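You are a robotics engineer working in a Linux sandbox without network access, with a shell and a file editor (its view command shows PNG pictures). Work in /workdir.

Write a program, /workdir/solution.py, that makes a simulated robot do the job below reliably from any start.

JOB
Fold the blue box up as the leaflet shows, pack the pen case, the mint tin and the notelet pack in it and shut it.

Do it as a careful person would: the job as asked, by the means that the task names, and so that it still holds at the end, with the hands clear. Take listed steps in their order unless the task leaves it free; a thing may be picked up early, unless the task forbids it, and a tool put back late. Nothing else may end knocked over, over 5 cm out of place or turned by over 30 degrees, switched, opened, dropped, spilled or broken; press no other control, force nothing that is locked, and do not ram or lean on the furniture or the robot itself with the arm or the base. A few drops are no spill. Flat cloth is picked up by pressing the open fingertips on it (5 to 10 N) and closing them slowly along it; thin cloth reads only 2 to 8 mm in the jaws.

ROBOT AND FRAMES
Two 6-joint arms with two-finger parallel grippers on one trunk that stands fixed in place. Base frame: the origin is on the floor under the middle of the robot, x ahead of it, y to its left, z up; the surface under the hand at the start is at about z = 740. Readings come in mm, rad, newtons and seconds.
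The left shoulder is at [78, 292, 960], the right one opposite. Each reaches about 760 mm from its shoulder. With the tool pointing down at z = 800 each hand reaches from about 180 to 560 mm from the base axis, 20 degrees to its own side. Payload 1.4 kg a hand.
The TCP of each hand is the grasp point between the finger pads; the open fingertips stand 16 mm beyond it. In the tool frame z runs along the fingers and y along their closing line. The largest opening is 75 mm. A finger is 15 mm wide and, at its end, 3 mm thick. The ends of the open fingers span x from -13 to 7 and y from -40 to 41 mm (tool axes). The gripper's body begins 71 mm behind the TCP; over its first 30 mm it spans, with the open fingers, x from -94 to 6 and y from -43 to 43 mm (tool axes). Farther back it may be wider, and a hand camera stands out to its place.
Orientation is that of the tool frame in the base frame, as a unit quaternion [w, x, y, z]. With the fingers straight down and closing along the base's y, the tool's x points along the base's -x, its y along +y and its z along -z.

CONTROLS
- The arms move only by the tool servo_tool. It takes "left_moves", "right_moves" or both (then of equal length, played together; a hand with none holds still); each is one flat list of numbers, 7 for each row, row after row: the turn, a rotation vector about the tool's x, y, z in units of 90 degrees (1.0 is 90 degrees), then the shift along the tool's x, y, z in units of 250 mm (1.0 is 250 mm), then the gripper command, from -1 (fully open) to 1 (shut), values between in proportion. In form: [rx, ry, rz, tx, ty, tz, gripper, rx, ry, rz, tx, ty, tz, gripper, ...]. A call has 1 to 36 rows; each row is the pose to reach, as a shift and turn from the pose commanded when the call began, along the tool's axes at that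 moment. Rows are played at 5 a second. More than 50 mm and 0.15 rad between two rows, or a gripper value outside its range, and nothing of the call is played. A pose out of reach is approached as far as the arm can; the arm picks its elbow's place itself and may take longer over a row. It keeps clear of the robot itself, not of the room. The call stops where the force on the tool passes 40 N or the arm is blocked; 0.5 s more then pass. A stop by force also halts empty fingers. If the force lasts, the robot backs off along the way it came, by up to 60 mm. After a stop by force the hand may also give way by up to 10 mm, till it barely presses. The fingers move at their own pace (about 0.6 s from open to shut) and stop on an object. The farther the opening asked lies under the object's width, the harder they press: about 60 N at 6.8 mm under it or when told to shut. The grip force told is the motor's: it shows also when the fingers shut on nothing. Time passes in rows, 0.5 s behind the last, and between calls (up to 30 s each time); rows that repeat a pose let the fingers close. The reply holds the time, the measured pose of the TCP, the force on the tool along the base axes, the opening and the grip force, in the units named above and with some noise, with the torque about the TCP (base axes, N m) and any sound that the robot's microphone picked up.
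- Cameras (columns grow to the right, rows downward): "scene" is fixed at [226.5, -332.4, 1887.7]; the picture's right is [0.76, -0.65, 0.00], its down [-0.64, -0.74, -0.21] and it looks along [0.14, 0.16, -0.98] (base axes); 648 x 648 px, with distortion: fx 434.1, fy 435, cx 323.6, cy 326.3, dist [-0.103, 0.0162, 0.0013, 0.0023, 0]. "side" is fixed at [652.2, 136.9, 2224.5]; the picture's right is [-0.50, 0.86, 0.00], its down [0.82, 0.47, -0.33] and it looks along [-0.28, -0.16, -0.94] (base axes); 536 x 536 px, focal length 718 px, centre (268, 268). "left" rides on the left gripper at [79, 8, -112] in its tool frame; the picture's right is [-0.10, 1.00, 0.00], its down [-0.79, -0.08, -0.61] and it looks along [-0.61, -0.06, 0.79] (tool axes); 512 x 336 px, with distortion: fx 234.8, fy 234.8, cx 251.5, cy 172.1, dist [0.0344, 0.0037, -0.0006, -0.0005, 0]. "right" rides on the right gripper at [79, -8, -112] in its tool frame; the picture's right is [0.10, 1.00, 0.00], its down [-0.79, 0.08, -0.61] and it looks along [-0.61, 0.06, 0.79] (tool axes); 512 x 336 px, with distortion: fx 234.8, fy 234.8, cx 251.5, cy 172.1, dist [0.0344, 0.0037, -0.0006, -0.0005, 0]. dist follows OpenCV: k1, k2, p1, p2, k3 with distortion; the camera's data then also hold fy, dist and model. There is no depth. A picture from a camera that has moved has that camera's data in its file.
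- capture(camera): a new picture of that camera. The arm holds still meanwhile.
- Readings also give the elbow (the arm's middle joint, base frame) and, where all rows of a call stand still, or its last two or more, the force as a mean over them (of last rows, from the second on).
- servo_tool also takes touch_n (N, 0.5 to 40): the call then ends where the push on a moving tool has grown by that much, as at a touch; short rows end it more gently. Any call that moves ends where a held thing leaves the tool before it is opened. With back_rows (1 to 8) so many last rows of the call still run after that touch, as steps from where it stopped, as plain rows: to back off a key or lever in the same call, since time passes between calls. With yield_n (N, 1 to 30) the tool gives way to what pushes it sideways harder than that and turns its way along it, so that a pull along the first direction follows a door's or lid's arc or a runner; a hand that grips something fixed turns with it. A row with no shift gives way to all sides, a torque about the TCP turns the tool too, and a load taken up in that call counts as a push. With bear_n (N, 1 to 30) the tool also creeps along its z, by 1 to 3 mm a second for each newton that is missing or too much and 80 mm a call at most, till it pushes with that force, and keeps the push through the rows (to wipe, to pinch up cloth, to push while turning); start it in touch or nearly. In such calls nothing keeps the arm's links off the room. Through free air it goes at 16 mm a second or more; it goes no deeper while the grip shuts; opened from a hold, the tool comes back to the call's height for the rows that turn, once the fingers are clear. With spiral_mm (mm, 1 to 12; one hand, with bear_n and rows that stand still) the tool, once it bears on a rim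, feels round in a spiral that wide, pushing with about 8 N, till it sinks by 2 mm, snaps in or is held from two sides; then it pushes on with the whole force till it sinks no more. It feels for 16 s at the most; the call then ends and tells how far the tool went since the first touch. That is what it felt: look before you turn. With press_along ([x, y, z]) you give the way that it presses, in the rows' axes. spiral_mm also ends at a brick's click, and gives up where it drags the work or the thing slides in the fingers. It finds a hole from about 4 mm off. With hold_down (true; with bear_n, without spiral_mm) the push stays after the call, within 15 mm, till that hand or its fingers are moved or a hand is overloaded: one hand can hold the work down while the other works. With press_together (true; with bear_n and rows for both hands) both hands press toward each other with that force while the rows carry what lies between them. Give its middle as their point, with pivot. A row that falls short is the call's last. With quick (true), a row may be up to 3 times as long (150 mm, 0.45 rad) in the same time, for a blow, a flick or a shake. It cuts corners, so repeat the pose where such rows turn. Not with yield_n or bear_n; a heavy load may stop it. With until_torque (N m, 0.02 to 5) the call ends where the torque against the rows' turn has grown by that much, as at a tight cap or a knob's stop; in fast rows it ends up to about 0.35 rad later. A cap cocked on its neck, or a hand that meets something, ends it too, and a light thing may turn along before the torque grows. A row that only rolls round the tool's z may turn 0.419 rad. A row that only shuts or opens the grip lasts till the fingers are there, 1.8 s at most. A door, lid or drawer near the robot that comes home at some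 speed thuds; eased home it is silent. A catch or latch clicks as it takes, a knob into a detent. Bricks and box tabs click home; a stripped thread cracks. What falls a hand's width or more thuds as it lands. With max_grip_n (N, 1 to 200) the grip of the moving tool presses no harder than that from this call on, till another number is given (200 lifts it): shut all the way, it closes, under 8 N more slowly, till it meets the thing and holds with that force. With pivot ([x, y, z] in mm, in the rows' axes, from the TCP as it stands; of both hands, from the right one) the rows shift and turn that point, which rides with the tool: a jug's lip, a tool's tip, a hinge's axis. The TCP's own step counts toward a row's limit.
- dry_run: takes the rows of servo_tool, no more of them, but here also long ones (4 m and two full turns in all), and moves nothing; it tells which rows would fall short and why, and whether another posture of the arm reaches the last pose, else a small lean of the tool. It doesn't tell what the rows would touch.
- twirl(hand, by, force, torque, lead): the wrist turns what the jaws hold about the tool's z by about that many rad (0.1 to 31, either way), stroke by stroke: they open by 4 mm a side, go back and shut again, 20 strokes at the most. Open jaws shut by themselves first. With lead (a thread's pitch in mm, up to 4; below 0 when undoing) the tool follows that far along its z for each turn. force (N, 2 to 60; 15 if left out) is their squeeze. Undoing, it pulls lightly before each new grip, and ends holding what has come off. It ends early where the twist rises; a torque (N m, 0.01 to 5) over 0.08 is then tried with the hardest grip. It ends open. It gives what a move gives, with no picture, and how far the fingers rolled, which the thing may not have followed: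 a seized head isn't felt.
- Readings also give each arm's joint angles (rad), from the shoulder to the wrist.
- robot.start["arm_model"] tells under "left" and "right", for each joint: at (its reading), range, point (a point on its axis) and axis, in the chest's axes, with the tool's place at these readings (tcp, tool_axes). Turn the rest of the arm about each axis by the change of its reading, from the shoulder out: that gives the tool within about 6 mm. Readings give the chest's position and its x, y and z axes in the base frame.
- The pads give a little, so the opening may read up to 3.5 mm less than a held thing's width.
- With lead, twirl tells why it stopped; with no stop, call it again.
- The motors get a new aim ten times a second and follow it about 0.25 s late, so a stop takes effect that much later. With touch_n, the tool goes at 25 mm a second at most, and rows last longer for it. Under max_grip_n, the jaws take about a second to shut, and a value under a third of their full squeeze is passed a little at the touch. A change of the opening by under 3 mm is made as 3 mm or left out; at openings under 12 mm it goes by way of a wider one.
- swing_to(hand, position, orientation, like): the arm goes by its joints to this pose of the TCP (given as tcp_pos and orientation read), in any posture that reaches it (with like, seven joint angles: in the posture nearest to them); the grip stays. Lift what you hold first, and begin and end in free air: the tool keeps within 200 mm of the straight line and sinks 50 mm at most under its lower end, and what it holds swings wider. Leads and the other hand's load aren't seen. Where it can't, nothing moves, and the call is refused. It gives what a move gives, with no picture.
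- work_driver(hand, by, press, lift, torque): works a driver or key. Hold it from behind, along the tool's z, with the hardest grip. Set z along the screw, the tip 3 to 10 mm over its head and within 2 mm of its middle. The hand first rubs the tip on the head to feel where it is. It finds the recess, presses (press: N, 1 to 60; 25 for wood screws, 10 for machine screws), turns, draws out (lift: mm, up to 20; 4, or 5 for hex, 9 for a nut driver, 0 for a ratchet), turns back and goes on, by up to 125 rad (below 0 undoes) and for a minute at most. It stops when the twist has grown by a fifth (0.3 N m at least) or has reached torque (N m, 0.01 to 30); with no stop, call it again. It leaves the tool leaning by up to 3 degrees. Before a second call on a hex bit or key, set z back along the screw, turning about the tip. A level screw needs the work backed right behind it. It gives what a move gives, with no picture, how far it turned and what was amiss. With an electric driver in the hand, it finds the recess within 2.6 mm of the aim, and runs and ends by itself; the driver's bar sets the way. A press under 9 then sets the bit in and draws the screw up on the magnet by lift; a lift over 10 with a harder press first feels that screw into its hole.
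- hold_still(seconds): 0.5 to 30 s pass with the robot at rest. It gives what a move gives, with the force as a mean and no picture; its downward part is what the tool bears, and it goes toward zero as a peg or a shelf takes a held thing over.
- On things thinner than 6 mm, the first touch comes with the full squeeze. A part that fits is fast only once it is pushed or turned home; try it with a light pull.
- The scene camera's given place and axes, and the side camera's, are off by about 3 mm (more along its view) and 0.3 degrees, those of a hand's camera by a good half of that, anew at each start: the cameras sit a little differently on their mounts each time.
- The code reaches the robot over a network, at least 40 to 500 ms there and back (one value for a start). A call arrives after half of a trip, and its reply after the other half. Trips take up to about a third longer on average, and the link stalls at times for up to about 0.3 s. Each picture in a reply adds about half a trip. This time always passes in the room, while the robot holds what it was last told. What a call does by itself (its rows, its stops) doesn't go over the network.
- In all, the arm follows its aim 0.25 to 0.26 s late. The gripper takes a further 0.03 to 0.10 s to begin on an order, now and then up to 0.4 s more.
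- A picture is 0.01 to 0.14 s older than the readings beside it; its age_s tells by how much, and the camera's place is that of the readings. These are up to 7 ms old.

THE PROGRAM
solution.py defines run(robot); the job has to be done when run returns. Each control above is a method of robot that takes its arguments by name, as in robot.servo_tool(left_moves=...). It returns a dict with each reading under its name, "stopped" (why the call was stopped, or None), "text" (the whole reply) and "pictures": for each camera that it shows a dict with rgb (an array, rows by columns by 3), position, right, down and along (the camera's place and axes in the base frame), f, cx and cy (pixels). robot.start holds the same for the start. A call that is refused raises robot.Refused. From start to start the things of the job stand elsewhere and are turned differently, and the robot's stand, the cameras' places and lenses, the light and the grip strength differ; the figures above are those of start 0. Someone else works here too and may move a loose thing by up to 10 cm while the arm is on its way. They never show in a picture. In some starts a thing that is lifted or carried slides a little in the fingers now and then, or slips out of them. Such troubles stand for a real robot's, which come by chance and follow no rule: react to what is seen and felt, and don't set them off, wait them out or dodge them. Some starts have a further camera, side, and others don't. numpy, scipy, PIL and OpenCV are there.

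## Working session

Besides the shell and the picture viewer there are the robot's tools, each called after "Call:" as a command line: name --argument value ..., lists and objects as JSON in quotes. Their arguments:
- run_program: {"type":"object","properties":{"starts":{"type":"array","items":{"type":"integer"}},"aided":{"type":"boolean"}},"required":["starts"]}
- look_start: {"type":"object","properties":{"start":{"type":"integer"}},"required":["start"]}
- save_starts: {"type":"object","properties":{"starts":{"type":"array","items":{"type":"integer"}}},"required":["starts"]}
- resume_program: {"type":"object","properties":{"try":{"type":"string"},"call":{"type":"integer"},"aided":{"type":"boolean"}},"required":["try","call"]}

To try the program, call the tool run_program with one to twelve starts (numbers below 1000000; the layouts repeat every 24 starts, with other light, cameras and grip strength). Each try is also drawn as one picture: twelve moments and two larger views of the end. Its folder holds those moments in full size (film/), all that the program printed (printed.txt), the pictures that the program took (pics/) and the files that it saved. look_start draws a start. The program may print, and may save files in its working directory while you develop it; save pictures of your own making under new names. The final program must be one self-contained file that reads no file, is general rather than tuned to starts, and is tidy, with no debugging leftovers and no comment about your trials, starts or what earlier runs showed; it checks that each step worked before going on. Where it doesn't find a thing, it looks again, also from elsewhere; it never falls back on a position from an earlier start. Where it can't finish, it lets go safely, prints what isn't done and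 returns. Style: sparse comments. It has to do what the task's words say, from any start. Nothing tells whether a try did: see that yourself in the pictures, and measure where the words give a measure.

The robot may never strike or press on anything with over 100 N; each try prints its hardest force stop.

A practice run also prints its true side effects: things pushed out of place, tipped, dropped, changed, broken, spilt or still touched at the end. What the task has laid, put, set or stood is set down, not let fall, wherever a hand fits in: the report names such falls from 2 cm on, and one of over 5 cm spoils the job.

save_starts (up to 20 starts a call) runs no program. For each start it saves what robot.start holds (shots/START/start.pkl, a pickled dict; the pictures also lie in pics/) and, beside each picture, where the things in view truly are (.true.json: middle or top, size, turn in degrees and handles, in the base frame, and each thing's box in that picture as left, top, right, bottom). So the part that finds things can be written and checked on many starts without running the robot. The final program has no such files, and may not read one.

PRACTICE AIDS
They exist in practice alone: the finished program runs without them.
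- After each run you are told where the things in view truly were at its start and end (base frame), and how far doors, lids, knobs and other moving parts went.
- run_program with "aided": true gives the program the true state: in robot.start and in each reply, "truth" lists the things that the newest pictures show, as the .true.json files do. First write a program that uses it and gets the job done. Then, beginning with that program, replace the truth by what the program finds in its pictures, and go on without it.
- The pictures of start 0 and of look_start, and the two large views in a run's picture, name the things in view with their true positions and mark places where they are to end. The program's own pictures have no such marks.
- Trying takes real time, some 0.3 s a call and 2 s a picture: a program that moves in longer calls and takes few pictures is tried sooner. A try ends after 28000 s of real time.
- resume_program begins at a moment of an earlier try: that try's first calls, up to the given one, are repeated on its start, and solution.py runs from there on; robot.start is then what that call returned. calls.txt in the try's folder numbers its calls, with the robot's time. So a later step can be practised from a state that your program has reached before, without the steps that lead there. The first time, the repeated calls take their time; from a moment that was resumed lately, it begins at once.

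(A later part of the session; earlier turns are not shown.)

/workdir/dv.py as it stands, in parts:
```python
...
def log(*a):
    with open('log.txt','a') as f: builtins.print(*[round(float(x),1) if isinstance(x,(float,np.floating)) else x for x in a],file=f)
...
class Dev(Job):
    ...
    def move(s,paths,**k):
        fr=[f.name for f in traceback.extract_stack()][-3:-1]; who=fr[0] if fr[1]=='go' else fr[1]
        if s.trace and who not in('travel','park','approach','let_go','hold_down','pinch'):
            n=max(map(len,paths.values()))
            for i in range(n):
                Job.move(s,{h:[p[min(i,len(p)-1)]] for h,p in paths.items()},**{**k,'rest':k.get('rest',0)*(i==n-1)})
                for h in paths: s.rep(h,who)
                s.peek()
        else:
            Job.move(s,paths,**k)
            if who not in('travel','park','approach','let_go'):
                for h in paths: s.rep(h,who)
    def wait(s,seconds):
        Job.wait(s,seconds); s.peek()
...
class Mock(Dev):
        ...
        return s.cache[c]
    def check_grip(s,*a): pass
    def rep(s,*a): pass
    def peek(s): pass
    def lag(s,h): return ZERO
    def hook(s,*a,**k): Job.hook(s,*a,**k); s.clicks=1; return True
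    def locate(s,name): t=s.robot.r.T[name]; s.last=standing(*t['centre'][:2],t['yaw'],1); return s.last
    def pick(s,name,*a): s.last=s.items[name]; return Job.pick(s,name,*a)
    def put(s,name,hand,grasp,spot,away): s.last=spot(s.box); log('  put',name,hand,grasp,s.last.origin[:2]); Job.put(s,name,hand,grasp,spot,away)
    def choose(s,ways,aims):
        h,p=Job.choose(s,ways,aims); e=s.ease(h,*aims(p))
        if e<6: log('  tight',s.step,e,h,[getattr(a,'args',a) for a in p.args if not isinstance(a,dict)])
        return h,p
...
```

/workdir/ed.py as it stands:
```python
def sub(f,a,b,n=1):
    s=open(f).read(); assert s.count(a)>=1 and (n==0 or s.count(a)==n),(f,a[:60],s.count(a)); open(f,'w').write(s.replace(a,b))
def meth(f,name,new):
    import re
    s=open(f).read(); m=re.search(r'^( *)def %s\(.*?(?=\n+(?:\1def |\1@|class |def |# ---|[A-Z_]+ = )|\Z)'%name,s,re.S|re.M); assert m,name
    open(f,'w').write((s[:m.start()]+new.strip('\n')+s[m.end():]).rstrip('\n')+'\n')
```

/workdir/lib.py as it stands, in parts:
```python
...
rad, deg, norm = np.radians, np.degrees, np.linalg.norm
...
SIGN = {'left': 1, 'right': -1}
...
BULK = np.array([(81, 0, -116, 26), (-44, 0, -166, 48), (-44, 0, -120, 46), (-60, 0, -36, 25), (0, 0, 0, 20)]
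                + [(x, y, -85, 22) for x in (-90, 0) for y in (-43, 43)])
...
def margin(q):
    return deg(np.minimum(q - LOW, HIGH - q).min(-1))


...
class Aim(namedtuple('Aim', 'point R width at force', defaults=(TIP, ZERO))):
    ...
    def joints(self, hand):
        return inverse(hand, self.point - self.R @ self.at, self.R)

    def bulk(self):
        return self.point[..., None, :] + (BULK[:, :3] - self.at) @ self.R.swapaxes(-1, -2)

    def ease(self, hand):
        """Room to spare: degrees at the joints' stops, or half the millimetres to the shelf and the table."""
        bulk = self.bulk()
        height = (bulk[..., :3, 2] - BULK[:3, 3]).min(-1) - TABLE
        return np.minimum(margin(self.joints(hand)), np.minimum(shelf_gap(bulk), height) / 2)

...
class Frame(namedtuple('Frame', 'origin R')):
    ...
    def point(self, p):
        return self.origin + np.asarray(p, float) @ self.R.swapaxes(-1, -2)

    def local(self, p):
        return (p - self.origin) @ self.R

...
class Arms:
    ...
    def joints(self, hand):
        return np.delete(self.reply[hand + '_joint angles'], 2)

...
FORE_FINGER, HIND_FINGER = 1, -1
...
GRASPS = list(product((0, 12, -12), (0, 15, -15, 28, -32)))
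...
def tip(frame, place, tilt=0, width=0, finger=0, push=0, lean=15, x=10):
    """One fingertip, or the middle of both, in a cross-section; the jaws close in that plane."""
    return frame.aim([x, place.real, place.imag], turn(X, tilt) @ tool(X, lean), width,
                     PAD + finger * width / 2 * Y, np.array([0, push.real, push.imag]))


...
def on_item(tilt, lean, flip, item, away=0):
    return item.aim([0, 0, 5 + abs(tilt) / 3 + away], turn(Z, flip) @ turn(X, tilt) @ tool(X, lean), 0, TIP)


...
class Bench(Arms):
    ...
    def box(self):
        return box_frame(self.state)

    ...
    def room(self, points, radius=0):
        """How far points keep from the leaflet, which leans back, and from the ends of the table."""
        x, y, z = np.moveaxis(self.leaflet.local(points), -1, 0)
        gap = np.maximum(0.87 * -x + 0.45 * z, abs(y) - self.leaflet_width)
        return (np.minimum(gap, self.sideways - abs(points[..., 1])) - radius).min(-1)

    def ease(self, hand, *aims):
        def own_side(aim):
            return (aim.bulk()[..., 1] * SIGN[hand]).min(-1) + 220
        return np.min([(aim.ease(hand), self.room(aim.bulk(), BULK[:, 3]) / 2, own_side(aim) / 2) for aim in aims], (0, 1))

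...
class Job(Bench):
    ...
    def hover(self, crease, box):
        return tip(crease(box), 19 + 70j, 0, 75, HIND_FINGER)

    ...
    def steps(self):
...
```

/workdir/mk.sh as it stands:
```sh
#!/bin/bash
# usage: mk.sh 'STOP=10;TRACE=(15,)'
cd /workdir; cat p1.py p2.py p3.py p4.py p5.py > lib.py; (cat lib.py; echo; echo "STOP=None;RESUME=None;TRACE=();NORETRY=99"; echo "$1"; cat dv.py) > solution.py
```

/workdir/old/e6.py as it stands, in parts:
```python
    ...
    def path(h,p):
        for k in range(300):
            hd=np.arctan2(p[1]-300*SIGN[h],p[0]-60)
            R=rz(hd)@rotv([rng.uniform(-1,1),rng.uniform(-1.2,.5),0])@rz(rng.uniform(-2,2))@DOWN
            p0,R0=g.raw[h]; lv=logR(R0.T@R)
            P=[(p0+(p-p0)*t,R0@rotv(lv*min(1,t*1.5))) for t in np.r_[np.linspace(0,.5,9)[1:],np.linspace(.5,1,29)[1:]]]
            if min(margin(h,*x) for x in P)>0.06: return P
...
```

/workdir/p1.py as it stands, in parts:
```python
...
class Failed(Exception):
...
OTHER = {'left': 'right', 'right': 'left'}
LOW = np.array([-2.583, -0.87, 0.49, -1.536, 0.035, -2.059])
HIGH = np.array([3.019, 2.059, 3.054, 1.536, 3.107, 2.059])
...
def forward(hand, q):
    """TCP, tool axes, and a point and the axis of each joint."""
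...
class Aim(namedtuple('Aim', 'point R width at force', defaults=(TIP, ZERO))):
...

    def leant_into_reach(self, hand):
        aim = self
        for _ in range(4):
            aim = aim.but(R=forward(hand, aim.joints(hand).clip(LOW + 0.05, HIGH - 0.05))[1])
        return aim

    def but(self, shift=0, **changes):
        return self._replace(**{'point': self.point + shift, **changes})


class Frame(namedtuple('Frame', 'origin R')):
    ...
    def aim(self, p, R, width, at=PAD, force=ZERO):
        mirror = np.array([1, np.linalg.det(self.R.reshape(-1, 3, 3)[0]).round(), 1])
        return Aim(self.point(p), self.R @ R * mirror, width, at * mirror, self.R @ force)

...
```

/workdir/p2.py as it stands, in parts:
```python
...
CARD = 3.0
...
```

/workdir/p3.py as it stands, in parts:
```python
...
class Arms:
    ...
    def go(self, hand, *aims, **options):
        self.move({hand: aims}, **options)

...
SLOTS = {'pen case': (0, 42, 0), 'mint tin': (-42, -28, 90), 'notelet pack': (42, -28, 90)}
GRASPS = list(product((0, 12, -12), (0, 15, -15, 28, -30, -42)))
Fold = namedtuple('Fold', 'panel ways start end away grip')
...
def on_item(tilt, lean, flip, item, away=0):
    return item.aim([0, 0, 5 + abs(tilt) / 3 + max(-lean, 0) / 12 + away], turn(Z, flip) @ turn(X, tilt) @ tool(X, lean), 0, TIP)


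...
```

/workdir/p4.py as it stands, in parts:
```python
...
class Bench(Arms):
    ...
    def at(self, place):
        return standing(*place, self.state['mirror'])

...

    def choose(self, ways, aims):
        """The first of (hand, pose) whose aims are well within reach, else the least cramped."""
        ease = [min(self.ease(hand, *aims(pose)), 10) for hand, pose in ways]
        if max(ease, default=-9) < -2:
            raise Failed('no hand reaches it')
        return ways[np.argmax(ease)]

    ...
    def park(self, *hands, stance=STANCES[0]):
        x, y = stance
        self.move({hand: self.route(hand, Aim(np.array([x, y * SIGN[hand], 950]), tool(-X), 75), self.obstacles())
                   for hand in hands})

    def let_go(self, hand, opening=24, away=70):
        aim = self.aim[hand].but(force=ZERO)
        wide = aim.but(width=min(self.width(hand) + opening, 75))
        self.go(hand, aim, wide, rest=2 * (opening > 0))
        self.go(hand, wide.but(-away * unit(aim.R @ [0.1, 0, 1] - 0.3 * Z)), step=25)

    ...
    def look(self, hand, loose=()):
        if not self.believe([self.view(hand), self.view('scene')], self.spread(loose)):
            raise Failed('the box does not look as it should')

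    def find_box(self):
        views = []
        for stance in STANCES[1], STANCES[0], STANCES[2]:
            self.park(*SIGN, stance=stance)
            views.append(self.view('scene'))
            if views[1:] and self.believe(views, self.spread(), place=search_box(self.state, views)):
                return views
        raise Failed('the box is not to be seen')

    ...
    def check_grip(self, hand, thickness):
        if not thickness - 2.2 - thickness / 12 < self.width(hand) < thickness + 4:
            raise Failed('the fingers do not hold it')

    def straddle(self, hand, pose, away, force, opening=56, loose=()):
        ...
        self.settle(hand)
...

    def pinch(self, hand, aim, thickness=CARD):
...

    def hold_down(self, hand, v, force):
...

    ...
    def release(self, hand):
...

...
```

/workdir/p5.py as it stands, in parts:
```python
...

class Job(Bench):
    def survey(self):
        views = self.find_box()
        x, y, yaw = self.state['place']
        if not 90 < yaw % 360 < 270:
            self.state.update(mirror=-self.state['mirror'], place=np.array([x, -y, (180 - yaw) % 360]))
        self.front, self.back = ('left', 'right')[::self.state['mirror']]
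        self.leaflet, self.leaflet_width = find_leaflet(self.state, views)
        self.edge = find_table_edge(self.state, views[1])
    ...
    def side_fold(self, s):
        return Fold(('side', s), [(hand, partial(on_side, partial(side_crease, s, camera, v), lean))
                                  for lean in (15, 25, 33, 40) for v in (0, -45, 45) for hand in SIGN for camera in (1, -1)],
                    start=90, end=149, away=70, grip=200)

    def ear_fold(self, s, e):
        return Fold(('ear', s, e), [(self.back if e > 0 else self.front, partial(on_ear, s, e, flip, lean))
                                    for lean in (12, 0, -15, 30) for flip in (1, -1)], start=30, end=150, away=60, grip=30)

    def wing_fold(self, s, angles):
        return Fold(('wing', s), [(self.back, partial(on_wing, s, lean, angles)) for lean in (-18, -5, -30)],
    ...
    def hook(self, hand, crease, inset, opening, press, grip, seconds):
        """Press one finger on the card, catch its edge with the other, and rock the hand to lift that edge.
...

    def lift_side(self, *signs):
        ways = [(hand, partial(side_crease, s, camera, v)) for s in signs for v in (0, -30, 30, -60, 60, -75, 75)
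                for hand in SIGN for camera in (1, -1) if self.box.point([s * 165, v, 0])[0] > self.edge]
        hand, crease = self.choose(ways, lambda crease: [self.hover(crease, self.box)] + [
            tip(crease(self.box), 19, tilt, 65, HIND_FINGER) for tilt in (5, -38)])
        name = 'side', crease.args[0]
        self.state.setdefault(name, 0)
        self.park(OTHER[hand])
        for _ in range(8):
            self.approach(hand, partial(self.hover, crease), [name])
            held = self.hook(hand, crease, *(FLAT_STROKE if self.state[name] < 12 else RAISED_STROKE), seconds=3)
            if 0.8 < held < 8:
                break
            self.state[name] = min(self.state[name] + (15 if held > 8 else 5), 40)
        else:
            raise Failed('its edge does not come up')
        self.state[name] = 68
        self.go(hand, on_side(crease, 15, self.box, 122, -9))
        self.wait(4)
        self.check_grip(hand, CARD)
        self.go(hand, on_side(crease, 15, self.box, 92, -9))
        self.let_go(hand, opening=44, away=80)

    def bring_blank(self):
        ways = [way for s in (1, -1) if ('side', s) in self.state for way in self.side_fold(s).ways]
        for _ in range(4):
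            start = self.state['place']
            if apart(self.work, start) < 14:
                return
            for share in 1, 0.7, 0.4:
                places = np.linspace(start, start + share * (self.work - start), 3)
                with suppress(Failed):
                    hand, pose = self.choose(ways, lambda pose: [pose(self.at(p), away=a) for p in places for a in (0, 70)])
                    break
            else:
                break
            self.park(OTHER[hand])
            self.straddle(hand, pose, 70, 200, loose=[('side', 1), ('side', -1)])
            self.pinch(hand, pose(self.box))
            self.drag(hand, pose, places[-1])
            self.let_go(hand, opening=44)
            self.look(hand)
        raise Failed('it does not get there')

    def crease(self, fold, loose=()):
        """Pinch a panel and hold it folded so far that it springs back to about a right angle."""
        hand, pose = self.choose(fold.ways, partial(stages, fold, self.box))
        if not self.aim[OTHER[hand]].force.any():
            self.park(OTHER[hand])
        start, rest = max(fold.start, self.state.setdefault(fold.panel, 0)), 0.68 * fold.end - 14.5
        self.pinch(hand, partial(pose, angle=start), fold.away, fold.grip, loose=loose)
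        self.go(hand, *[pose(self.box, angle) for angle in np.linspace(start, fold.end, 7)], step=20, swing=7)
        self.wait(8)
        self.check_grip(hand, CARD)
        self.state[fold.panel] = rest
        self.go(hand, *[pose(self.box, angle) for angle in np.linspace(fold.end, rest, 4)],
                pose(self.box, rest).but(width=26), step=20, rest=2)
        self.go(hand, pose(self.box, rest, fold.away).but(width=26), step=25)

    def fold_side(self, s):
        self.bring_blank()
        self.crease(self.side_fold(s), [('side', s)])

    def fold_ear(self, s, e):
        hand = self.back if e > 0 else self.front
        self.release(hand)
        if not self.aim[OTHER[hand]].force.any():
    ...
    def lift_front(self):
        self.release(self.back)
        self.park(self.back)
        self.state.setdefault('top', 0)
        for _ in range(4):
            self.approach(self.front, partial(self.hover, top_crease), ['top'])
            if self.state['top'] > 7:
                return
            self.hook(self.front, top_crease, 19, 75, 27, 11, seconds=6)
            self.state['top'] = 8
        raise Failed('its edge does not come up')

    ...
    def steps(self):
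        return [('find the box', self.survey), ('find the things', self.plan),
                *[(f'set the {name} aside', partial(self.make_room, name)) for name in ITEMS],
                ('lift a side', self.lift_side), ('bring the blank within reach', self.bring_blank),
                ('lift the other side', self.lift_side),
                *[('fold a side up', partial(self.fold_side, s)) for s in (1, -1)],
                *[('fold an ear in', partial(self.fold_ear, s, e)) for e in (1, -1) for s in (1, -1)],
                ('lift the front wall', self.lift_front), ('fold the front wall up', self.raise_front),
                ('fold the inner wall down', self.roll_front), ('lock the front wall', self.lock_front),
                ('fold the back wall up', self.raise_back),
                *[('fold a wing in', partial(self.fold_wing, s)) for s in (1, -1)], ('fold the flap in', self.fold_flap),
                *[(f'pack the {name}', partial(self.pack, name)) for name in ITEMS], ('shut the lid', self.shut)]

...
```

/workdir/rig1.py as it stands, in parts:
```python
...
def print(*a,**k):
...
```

```bash
cd /workdir && python3 - <<'E'
from ed import *
sub('p5.py','''class Job(Bench):''','''# How far inside the crease the hind finger presses, the opening, the push and the grip.
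FLAT_STROKE, RAISED_STROKE = (19, 75, 25, 13), (6, 66, 18, 24)


class Job(Bench):''')
sub('p5.py','''        self.let_go(hand, opening=44, away=80)
''','''        self.let_go(hand, opening=44, away=80)
        self.confirm(hand, name)
        return name[1]
''')
sub('p4.py','''    def find_box(self):''','''    def confirm(self, hand, name):
        meant = self.state[name]
        self.look(hand, [name])
        if self.state[name] < meant - 20:
            raise Failed('it springs back')
        self.state[name] = meant

    def find_box(self):''')
sub('p5.py',"if ('side', s) in self.state for way","if self.state.get(('side', s), 0) > 50 for way")
meth('p5.py','crease','''
    def crease(self, fold, loose=()):
        """Pinch a panel and hold it folded so far that it springs back to about a right angle."""
        def around(box, away=0):
            return pose(box, start, away).but(point=pose(box, angle, away).point)

        hand, pose = self.choose(fold.ways, partial(stages, fold, self.box))
        if not self.aim[OTHER[hand]].force.any():
            self.park(OTHER[hand])
        angle = self.state.setdefault(fold.panel, 0)
        start, rest = max(fold.start, angle), 0.68 * fold.end - 14.5
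        self.straddle(hand, around, fold.away, fold.grip, loose=loose)
        self.pinch(hand, pose(self.box, start))
        self.go(hand, *[pose(self.box, angle) for angle in np.linspace(start, fold.end, 7)], step=20, swing=7)
        self.wait(8)
        self.check_grip(hand, CARD)
        self.state[fold.panel] = rest
        self.go(hand, *[pose(self.box, angle) for angle in np.linspace(fold.end, rest, 4)],
                pose(self.box, rest).but(width=26), step=20, rest=2)
        self.go(hand, pose(self.box, rest, fold.away).but(width=26), step=25)
        self.confirm(hand, fold.panel)
''')
meth('p5.py','fold_side','''
    def fold_side(self):
        flat = [s for s in (1, -1) if ('ear', s, 1) not in self.state]
        lifted = [s for s in flat if self.state.get(('side', s), 0) > 50]
        s = lifted[0] if lifted else self.lift_side(*flat)
        self.bring_blank()
        self.crease(self.side_fold(s), [('side', s)])
        self.state.update({('ear', s, e): -8 for e in (1, -1)})
''')
sub('p5.py','''                ('lift a side', self.lift_side), ('bring the blank within reach', self.bring_blank),
                ('lift the other side', self.lift_side),
                *[('fold a side up', partial(self.fold_side, s)) for s in (1, -1)],
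''','''                ('fold a side up', self.fold_side), ('fold the other side up', self.fold_side),
''')
sub('p5.py',"self.hook(self.front, top_crease, 19, 75, 27, 11, seconds=6)","self.hook(self.front, top_crease, *FLAT_STROKE, seconds=6)")
sub('p5.py',"start=90, end=149","start=90, end=148")
sub('dv.py',"s.clicks=1; return True","s.clicks=1; return 2")
sub('dv.py',"'hold_down','pinch')","'hold_down','pinch','straddle')")
E
./mk.sh ''; time python3 mock.py all | tail -30; grep -E "====|LOW|tight|GAVE|CRASH|put" /tmp/mock/log.txt | grep -vE "put .*\(0, 0\)" | cut -c1-150
```

```text
mock ok 0 calls 309 time 703
mock ok 1 calls 298 time 684
mock ok 2 calls 309 time 704
mock ok 3 calls 298 time 673
mock ok 4 calls 298 time 690
mock ok 5 calls 29 time 82
mock ok 6 calls 298 time 683
mock ok 7 calls 309 time 706
mock ok 8 calls 309 time 692
mock ok 9 calls 269 time 603
mock ok 10 calls 310 time 710
mock ok 11 calls 309 time 705
mock ok 12 calls 29 time 75
mock ok 13 calls 309 time 703
mock ok 14 calls 298 time 673
mock ok 15 calls 29 time 80
mock ok 16 calls 62 time 136
mock ok 17 calls 298 time 683
mock ok 18 calls 309 time 695
mock ok 19 calls 309 time 696
mock ok 20 calls 309 time 686
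mock ok 21 calls 298 time 681
mock ok 22 calls 298 time 682
mock ok 23 calls 309 time 708
========= 0
  put mint tin left (0, -15) [260. 320.]
  put pen case right (0, 15) [386.9 -34.9]
========= 1
  LOW 0 ['survey', 'find_box', 'park'] -0.8 4.5 left
  put mint tin left (12, 0) [580. 300.]
  put pen case right (0, 15) [386.9 -34.9]
  put mint tin left (0, 15) [433.6  32. ]
========= 2
  put mint tin left (-12, 15) [260. 420.]
  put mint tin left (0, 15) [433.6  32. ]
========= 3
  put mint tin left (0, 15) [580. 240.]
  put mint tin left (0, 15) [433.6  32. ]
========= 4
  put mint tin left (0, 15) [433.6  32. ]
========= 5
GAVE UP 5 32 no hand reaches it ['fold_side', 'lift_side', 'choose', 'choose']
========= 6
  put mint tin left (0, -15) [260. 320.]
  put pen case right (0, 15) [386.9 -34.9]
  put notelet pack left (0, 15) [349.8  37.9]
========= 7
========= 8
  LOW 3 ['put', 'travel', 'go'] -0.8 19.4 left
  LOW 20 ['put', 'travel', 'go'] -0.7 8.1 left
========= 9
  tight 5 5.6 right [1, -1, -75]
GAVE UP 20 272 a pose is out of reach ['pack', 'put', 'put', 'travel', 'go', 'move', 'move']
========= 10
  put notelet pack left (-12, -42) [280. 420.]
  put mint tin left (0, 28) [429.7  23.9]
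========= 11
  put mint tin left (0, -15) [280. 320.]
  put pen case right (0, 15) [386.9 -34.9]
========= 12
GAVE UP 3 32 no hand reaches it ['make_room', 'pick', 'pick', 'choose', 'choose']
========= 13
========= 14
  put mint tin left (12, 28) [580. 360.]
  put pen case right (0, 15) [386.9 -34.9]
  put mint tin left (0, 15) [433.6  32. ]
========= 15
GAVE UP 3 32 no hand reaches it ['make_room', 'pick', 'pick', 'choose', 'choose']
========= 16
GAVE UP 6 65 no hand reaches it ['fold_side', 'lift_side', 'choose', 'choose']
========= 17
========= 18
========= 19
  put notelet pack left (0, -15) [260. 320.]
========= 20
========= 21
  put mint tin left (12, 0) [580. 300.]
  put mint tin left (0, 15) [433.6  32. ]
========= 22
========= 23
  put pen case right (0, 15) [386.9 -34.9]
real	2m42.382s
user	2m41.913s
sys	0m0.691s
```

```bash
cd /workdir && cat > mj.py <<'E'
# mock job up to a step, for interactive checks
import os,runpy,mock,numpy as np
def job(n,upto):
    G=runpy.run_path('/workdir/solution.py'); G=G['run'].__globals__; m=mock.M(n); os.makedirs('/tmp/mj',exist_ok=True); os.chdir('/tmp/mj')
    j=G['Mock'](G['Spy'](m)); j.cache={}; G['find_item']=lambda *a:(j.last,0); G['JOB']=j; G['AIDED']=True
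    for k,(w,s) in enumerate(j.steps()[:upto]): j.step=k; s()
    return j
E
sed -i 's|G=runpy.run_path(.*__globals__;|G={}; exec(compile(open("/workdir/solution.py").read(),"solution","exec"),G);|' mj.py
python3 - <<'E'
import sys; sys.path.insert(0,'/workdir')
from lib import *
import mj
np.set_printoptions(precision=1,suppress=True)
for n in (12,15):
    j=mj.job(n,2); it=j.items['mint tin']; print(n,'leaflet',j.leaflet.origin,deg(np.arctan2(j.leaflet.R[1,0],j.leaflet.R[0,0])),j.leaflet_width,j.sideways,'local',j.leaflet.local(it.origin))
    r=[]
    for skew,g,f in product((0,25,-25),GRASPS,(0,180)):
        A=[on_item(*g,f+skew,it,a) for a in(0,70)]
        r.append((j.ease('left',*A),skew,g,f,[margin(a.joints('left')) for a in A],[j.room(a.bulk(),BULK[:,3]) for a in A]))
    for x in sorted(r)[-3:]: print(x)
for n,k in((5,5),(16,6)):
    j=mj.job(n,k); print(n,j.state['place'],j.edge,j.work,j.leaflet.origin,j.leaflet_width)
    for s in (1,-1):
      r=[]
      for v,h,c in product((0,30,-30,60,-60,75,-75),SIGN,(1,-1)):
        cr=partial(side_crease,s,c,v); A=[j.hover(cr,j.box)]+[tip(cr(j.box),19,t,65,HIND_FINGER) for t in(5,-38)]
        r.append((round(j.ease(h,*A),1),s,v,h,c,np.array([margin(a.joints(h)) for a in A]),np.array([j.room(a.bulk(),BULK[:,3]) for a in A]),round(j.box.point([s*165,v,0])[0]-j.edge)))
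      for x in sorted(r,key=lambda x:x[0])[-4:]: print(x)
E
```

```text
12 leaflet [830.  164.6 740. ] 11.0 249.3100498851467 561.0 local [-89.2 259.2   0. ]
(np.float64(-8.712127774102258), 0, (0, -42), 0, [np.float64(-8.712127774102258), np.float64(-8.712127774102258)], [np.float64(73.13701317669475), np.float64(104.63701317669475)])
(np.float64(-6.584740629348606), 0, (-12, -42), 0, [np.float64(-6.584740629348606), np.float64(-6.584740629348606)], [np.float64(76.39305382512187), np.float64(107.89305382512187)])
(np.float64(-6.052730112452771), 0, (-12, -30), 0, [np.float64(-6.052730112452771), np.float64(-6.052730112452771)], [np.float64(75.46292600587903), np.float64(106.96292600587903)])
15 leaflet [807.6 154.8 740. ] -9.0 248.51366436749163 551.0 local [-167.   245.1    0. ]
(np.float64(-14.314204595753356), 25, (12, 28), 0, [np.float64(-14.314204595753356), np.float64(-14.314204595753356)], [np.float64(27.086170691816562), np.float64(27.086170691816562)])
(np.float64(-10.040369187924682), 0, (12, -42), 180, [np.float64(6.024710199420924), np.float64(6.024710199420924)], [np.float64(-20.080738375849364), np.float64(-20.080738375849364)])
(np.float64(-5.84342787855843), 0, (12, -30), 180, [np.float64(5.7573334145734325), np.float64(5.7573334145734325)], [np.float64(-11.68685575711686), np.float64(-11.68685575711686)])
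5 [516.9 111.5 158.8] 267.5 [390  10 176] [717.3 -13.5 740. ] 250.0274022168495
(np.float64(-14.3), 1, 0, 'right', 1, array([-14.3, -14.3, -14.3]), array([266.7, 239.8, 159.1]), 96)
(np.float64(-14.3), 1, 30, 'right', 1, array([  4.8,  20.2, -14.3]), array([277.8, 251. , 170.2]), 85)
(np.float64(-14.3), 1, 60, 'right', 1, array([ 28.1,  37.5, -14.3]), array([288.9, 262.1, 181.3]), 74)
(np.float64(-14.3), 1, 75, 'right', 1, array([ 35.8,  44.3, -14.3]), array([294.4, 267.6, 186.8]), 68)
(np.float64(-14.3), -1, 75, 'right', 1, array([-14.3, -14.3,  32.9]), array([113.4,  74.5, 119.3]), 376)
(np.float64(-14.3), -1, -75, 'left', 1, array([-14.3, -14.3,  33.3]), array([57.8, 18.9, 63.8]), 430)
(np.float64(-14.3), -1, -75, 'left', -1, array([-14.3, -14.3,  20.7]), array([57. , 19.8, 57.6]), 430)
(np.float64(-14.3), -1, -75, 'right', 1, array([-14.3, -14.3, -14.3]), array([57.8, 18.9, 63.8]), 430)
16 [390.  10. 176.] 267.5 [390  10 176] [717.9 -64.1 740. ] 240.53090466671037
(np.float64(19.8), 1, 75, 'left', 1, array([52.3, 44.4, 24.7]), array([343.9, 344.2, 292.9]), -47)
(np.float64(20.4), 1, 0, 'left', 1, array([54.2, 61.5, 20.4]), array([396.3, 363.1, 294.1]), -42)
(np.float64(20.4), 1, 60, 'left', 1, array([55.3, 47.6, 24.2]), array([358.8, 359.1, 293.2]), -46)
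(np.float64(21.4), 1, 30, 'left', 1, array([56.2, 54.3, 22.6]), array([388.8, 362.7, 293.6]), -44)
(np.float64(18.7), -1, -60, 'right', -1, array([22.4, 18.7, 51.6]), array([198.1, 160.5, 195.5]), 291)
(np.float64(22.4), -1, -75, 'right', -1, array([24.4, 22.4, 50.1]), array([198.3, 160.8, 195.8]), 292)
(np.float64(26.1), -1, 60, 'left', 1, array([28.2, 26.1, 60.2]), array([195.3, 157.8, 193.5]), 283)
(np.float64(29.8), -1, 75, 'left', 1, array([29.8, 30.5, 57.3]), array([195.1, 157.6, 193.2]), 282)
```

```bash
cd /workdir && grep -il -E "drag|slide" old/*.py | head -20; for r in runs/00[2-9]_* runs/01[0-2]_*; do echo $r; head -c 300 $r/log.txt 2>/dev/null | head -3; done 2>/dev/null | head -40
```

```text
runs/003_start20
runs/004_start0
runs/004_start13
runs/004_start9
runs/005_start0
runs/006_start0
 r tip [ -2.3 122.5   1.3] lag [-2.1 -2.4 16.2] F [ 3.5  4.1 16.3] w 0.0
 l tip [153.4 -70.5   1.1] lag [-1.5 -0.4  3. ] F [0.6 0.8 4.5] w 0.0
(140, -3) l tip [152.6 -71.3   0. ] lag [12.4 -1.   3.2] F [18.6 -0.6 22.2] w 0.0
runs/007_start0
 r tip [ 14.9 140.6   1.3] lag [-4.4 -5.7 19.3] F [ 3.6  3.4 17.7] w 0.0
 l tip [152.6 -69.7  -0.7] lag [-2.3  1.1  3.1] F [0.2 0.4 3.4] w 49.0
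(144, -1) l tip [115.4 -58.5   7.5] lag [ 1.4  2.3 -0.7] F [ 0.   0.2 -0.8] w 49.0
runs/008_start0
[[-0. -1.  0.]
 [-1. -0.  0.]
 [ 0.  0. -1.]]
runs/009_start9
view (array([400.3,  36.4, 859.6]), array([[-1. ,  0. ,  0. ],
       [-0. ,  0.3, -0.9],
       [-0. , -0.9, -0.3]])) (array([ 401.7, -115.3,  905.5]), array([[-0. ,  1. ,  0. ],
runs/010_start9
view (array([399.3, -79. , 880.3]), array([[-1. , -0.3,  0. ],
       [-0.1,  0.2, -1. ],
       [ 0.3, -0.9, -0.2]])) (array([ 400.8, -116.6,  963.1]), array([[-0. ,  1. , -0. ],
runs/011_start9
0 l tip [-0.2 80.5  4.7] lag [ 33.9 -20.9  38. ] F [-1.  -0.5 12.8] w 70.2
   SEE  [407.0, -89.0, 741.0] -6.0 0 {}
-10 l tip [-2.1 79.   4.9] lag [ 40.9 -22.4  36.8] F [ 1.8 -0.8 10.7] w 70.2
runs/012_start9
!! ["right hand out of reach, approached as far as the arm can: row 5 (row 5: the arm would meet the robot's body; short by 3.0 mm and 0.07 rad)"]
 l tip [-28.3  -5.5   1.7] lag [ 53.3 -62.9  76.7] F [ 0.9 -0.3 22.8] w 70.2
!! ["right hand out of reach, approached as far as the arm can: row 1 (row 1
```

```bash
cd /workdir && python3 - <<'E'
from ed import *
sub('p3.py','(0, 15, -15, 28, -30, -42)','(0, 15, -15, 28, -30, 42, -42)')
sub('p3.py','max(-lean, 0) / 12','(lean / 22) ** 2')
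sub('p5.py','''                for hand in SIGN for camera in (1, -1) if self.box.point([s * 165, v, 0])[0] > self.edge]
        hand, crease = self.choose(ways, lambda crease: [self.hover(crease, self.box)] + [
            tip(crease(self.box), 19, tilt, 65, HIND_FINGER) for tilt in (5, -38)])
''','''                for hand in SIGN for camera in (1, -1)]
        try:
            hand, crease = self.choose(ways, lambda crease: [self.hover(crease, self.box)] + [
                tip(crease(self.box), 19, tilt, 65, HIND_FINGER) for tilt in (5, -38)], least=4)
        except Failed:
            self.draw_nearer()
            raise
''')
sub('p5.py','''    def lift_side(self''','''    def draw_nearer(self):
        hand = 'left' if self.box.point(60 * Y)[1] > 0 else 'right'
        self.park(*SIGN)
        self.hold_down(hand, 60, 14)
        self.go(hand, self.aim[hand].but((self.at(self.work).origin - self.box.origin).clip(-90, 90)), step=10)
        self.release(hand)

    def lift_side(self''')
sub('p4.py','def choose(self, ways, aims):','def choose(self, ways, aims, least=-2):')
sub('p4.py','if max(ease, default=-9) < -2:','if max(ease, default=-9) < least:')
sub('dv.py','''def choose(s,ways,aims):
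        h,p=Job.choose(s,ways,aims)''','''def choose(s,ways,aims,**k):
        h,p=Job.choose(s,ways,aims,**k)''')
E
./mk.sh ''; python3 mock.py 9 12 15 16 8| tail -30; grep -E "====|LOW|tight|GAVE|CRASH|put" /tmp/mock/log.txt  | cut -c1-150;python3 - <<'E'
import sys; sys.path.insert(0,'/workdir')
from lib import *
import mj
np.set_printoptions(precision=1,suppress=True)
j=mj.job(9,20); r0=j.route
def route(h,a,*k):
    w=r0(h,a,*k); print(h)
    for x in [j.aim[h]]+w: print(x.point,deg(x.joints(h)))
    return w
j.park(*SIGN); j.route=route
try: j.steps()[20][1]()
except Exception as e: print(e)
E
```

```text
mock ok 9 calls 269 time 603
mock ok 12 calls 59 time 126
mock ok 15 calls 48 time 114
mock ok 16 calls 258 time 593
mock ok 8 calls 309 time 692
========= 9
  put mint tin left (0, 0) [480. 400.]
  put notelet pack left (0, 0) [340. 420.]
  tight 5 5.6 right [1, -1, -75]
  put pen case right (0, 0) [392.7 -48.9]
  put mint tin left (0, 0) [429.7  23.9]
GAVE UP 20 272 a pose is out of reach ['pack', 'put', 'put', 'travel', 'go', 'move', 'move']
========= 12
  put pen case right (0, 0) [ 520. -380.]
  put mint tin left (12, 42) [560. 440.]
  put notelet pack left (0, -15) [440. 440.]
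GAVE UP 5 62 no hand reaches it ['fold_side', 'lift_side', 'choose', 'choose']
========= 15
  put pen case right (0, 0) [ 540. -360.]
  put mint tin left (-12, 42) [580. 420.]
GAVE UP 5 51 no hand reaches it ['fold_side', 'lift_side', 'choose', 'choose']
========= 16
  put mint tin left (0, 0) [460. 420.]
  put pen case right (0, 28) [392.7 -48.9]
  put mint tin left (0, 0) [429.7  23.9]
GAVE UP 20 261 a pose is out of reach ['pack', 'put', 'put', 'travel', 'go', 'move', 'move']
========= 8
  put mint tin left (0, 0) [520. 300.]
  LOW 3 ['put', 'travel', 'go'] -0.8 19.4 left
  put notelet pack left (0, 0) [340. 320.]
  put pen case right (0, 0) [373.1 -34.9]
  put mint tin left (0, 0) [410.2  37.9]
  LOW 20 ['put', 'travel', 'go'] -0.7 8.1 left
  put notelet pack left (0, 0) [326.4  32. ]
left
[250. 330. 950.] [ -7.3  -7.8 115.   72.8  90.   -7.3]
[250 330 950] [ -7.3  -7.8 115.   72.8  90.   -7.3]
right
[ 250. -330.  950.] [ -7.3  -7.8 115.   72.8  90.   -7.3]
[ 250 -330  950] [ -7.3  -7.8 115.   72.8  90.   -7.3]
left
[250. 330. 950.] [ -7.3  -7.8 115.   72.8  90.   -7.3]
[292.7 341.2 927.5] [ -7.7   2.2 110.7  67.1  90.  -12.7]
[335.1 352.9 927.5] [ -8.1  11.3 100.4  68.3  90.  -18.1]
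[376.2 364.9 905. ] [ -8.5  21.   93.1  65.9  90.  -23.5]
[414.8 376.9 882.5] [ -8.9  30.4  84.6  65.   90.  -28.9]
[449.7 388.7 860. ] [ -9.3  39.4  75.3  65.3  90.  -34.3]
[480. 400. 815.] [ -9.7  49.2  68.5  62.2  90.  -39.7]
left
[480. 400. 765.] [ -9.7  53.3  73.   53.7  90.  -39.7]
[494.5 347.4 824.8] [ -2.5  50.   64.9  65.1  90.  -40.5]
[502.  292.7 913.6] [  4.7  48.8  46.5  83.3  90.  -41.3]
[502.2 237.  932.4] [ 11.9  41.5  54.8  76.3  90.  -42.1]
[495.  181.2 932.4] [ 19.1  45.7  47.4  81.2  90.  -42.9]
[480.4 126.4 932.4] [ 26.3  63.8  13.8 102.3  90.  -43.7]
[458.5  73.6 894.4] [ 33.5  53.4  42.6  82.5  90.  -44.5]
[429.7  23.9 816. ] [ 40.6  56.9  54.1  69.   90.  -45.4]
a pose is out of reach
```

```bash
cd /workdir && python3 - <<'E'
from ed import *
meth('p1.py','leant_into_reach','''
    def within_reach(self, hand):
        aim = self
        for _ in range(12):
            q = aim.joints(hand)
            _, R, points, _ = forward(hand, q.clip(LOW + 0.05, HIGH - 0.05))
            aim = aim.but((points[0] - points[1]) / 2) if q[2] < LOW[2] + 0.2 else aim.but(R=R)
        return aim
''')
sub('p3.py','leant_into_reach','within_reach')
sub('dv.py',"    def check_grip(s,*a): pass\n","    def check_grip(s,*a): pass\n    def draw_nearer(s): Job.draw_nearer(s); s.state['place']=s.state['place']+(s.work-s.state['place']).clip(-80,80)*[1,1,0]; log('  drawn')\n    def fold_side(s):\n        try: Job.fold_side(s)\n        except Failed: Job.fold_side(s)\n")
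E
./mk.sh ''; python3 mock.py 9 12 15 16 5| tail -30; grep -E "====|LOW|tight|GAVE|CRASH|drawn" /tmp/mock/log.txt  | cut -c1-150; ./mk.sh 'STOP=13;TRACE=(12,);NORETRY=11'
```

```text
mock ok 9 calls 309 time 694
mock ok 12 calls 328 time 738
mock ok 15 calls 317 time 726
mock ok 16 calls 298 time 686
mock ok 5 calls 306 time 707
========= 9
  tight 5 5.6 right [1, -1, -75]
========= 12
  drawn
========= 15
  drawn
========= 16
========= 5
  drawn
```

```bash
cd /workdir && ./mk.sh 'TRACE=(12,13);NORETRY=11'
```

```text
(no output)
```

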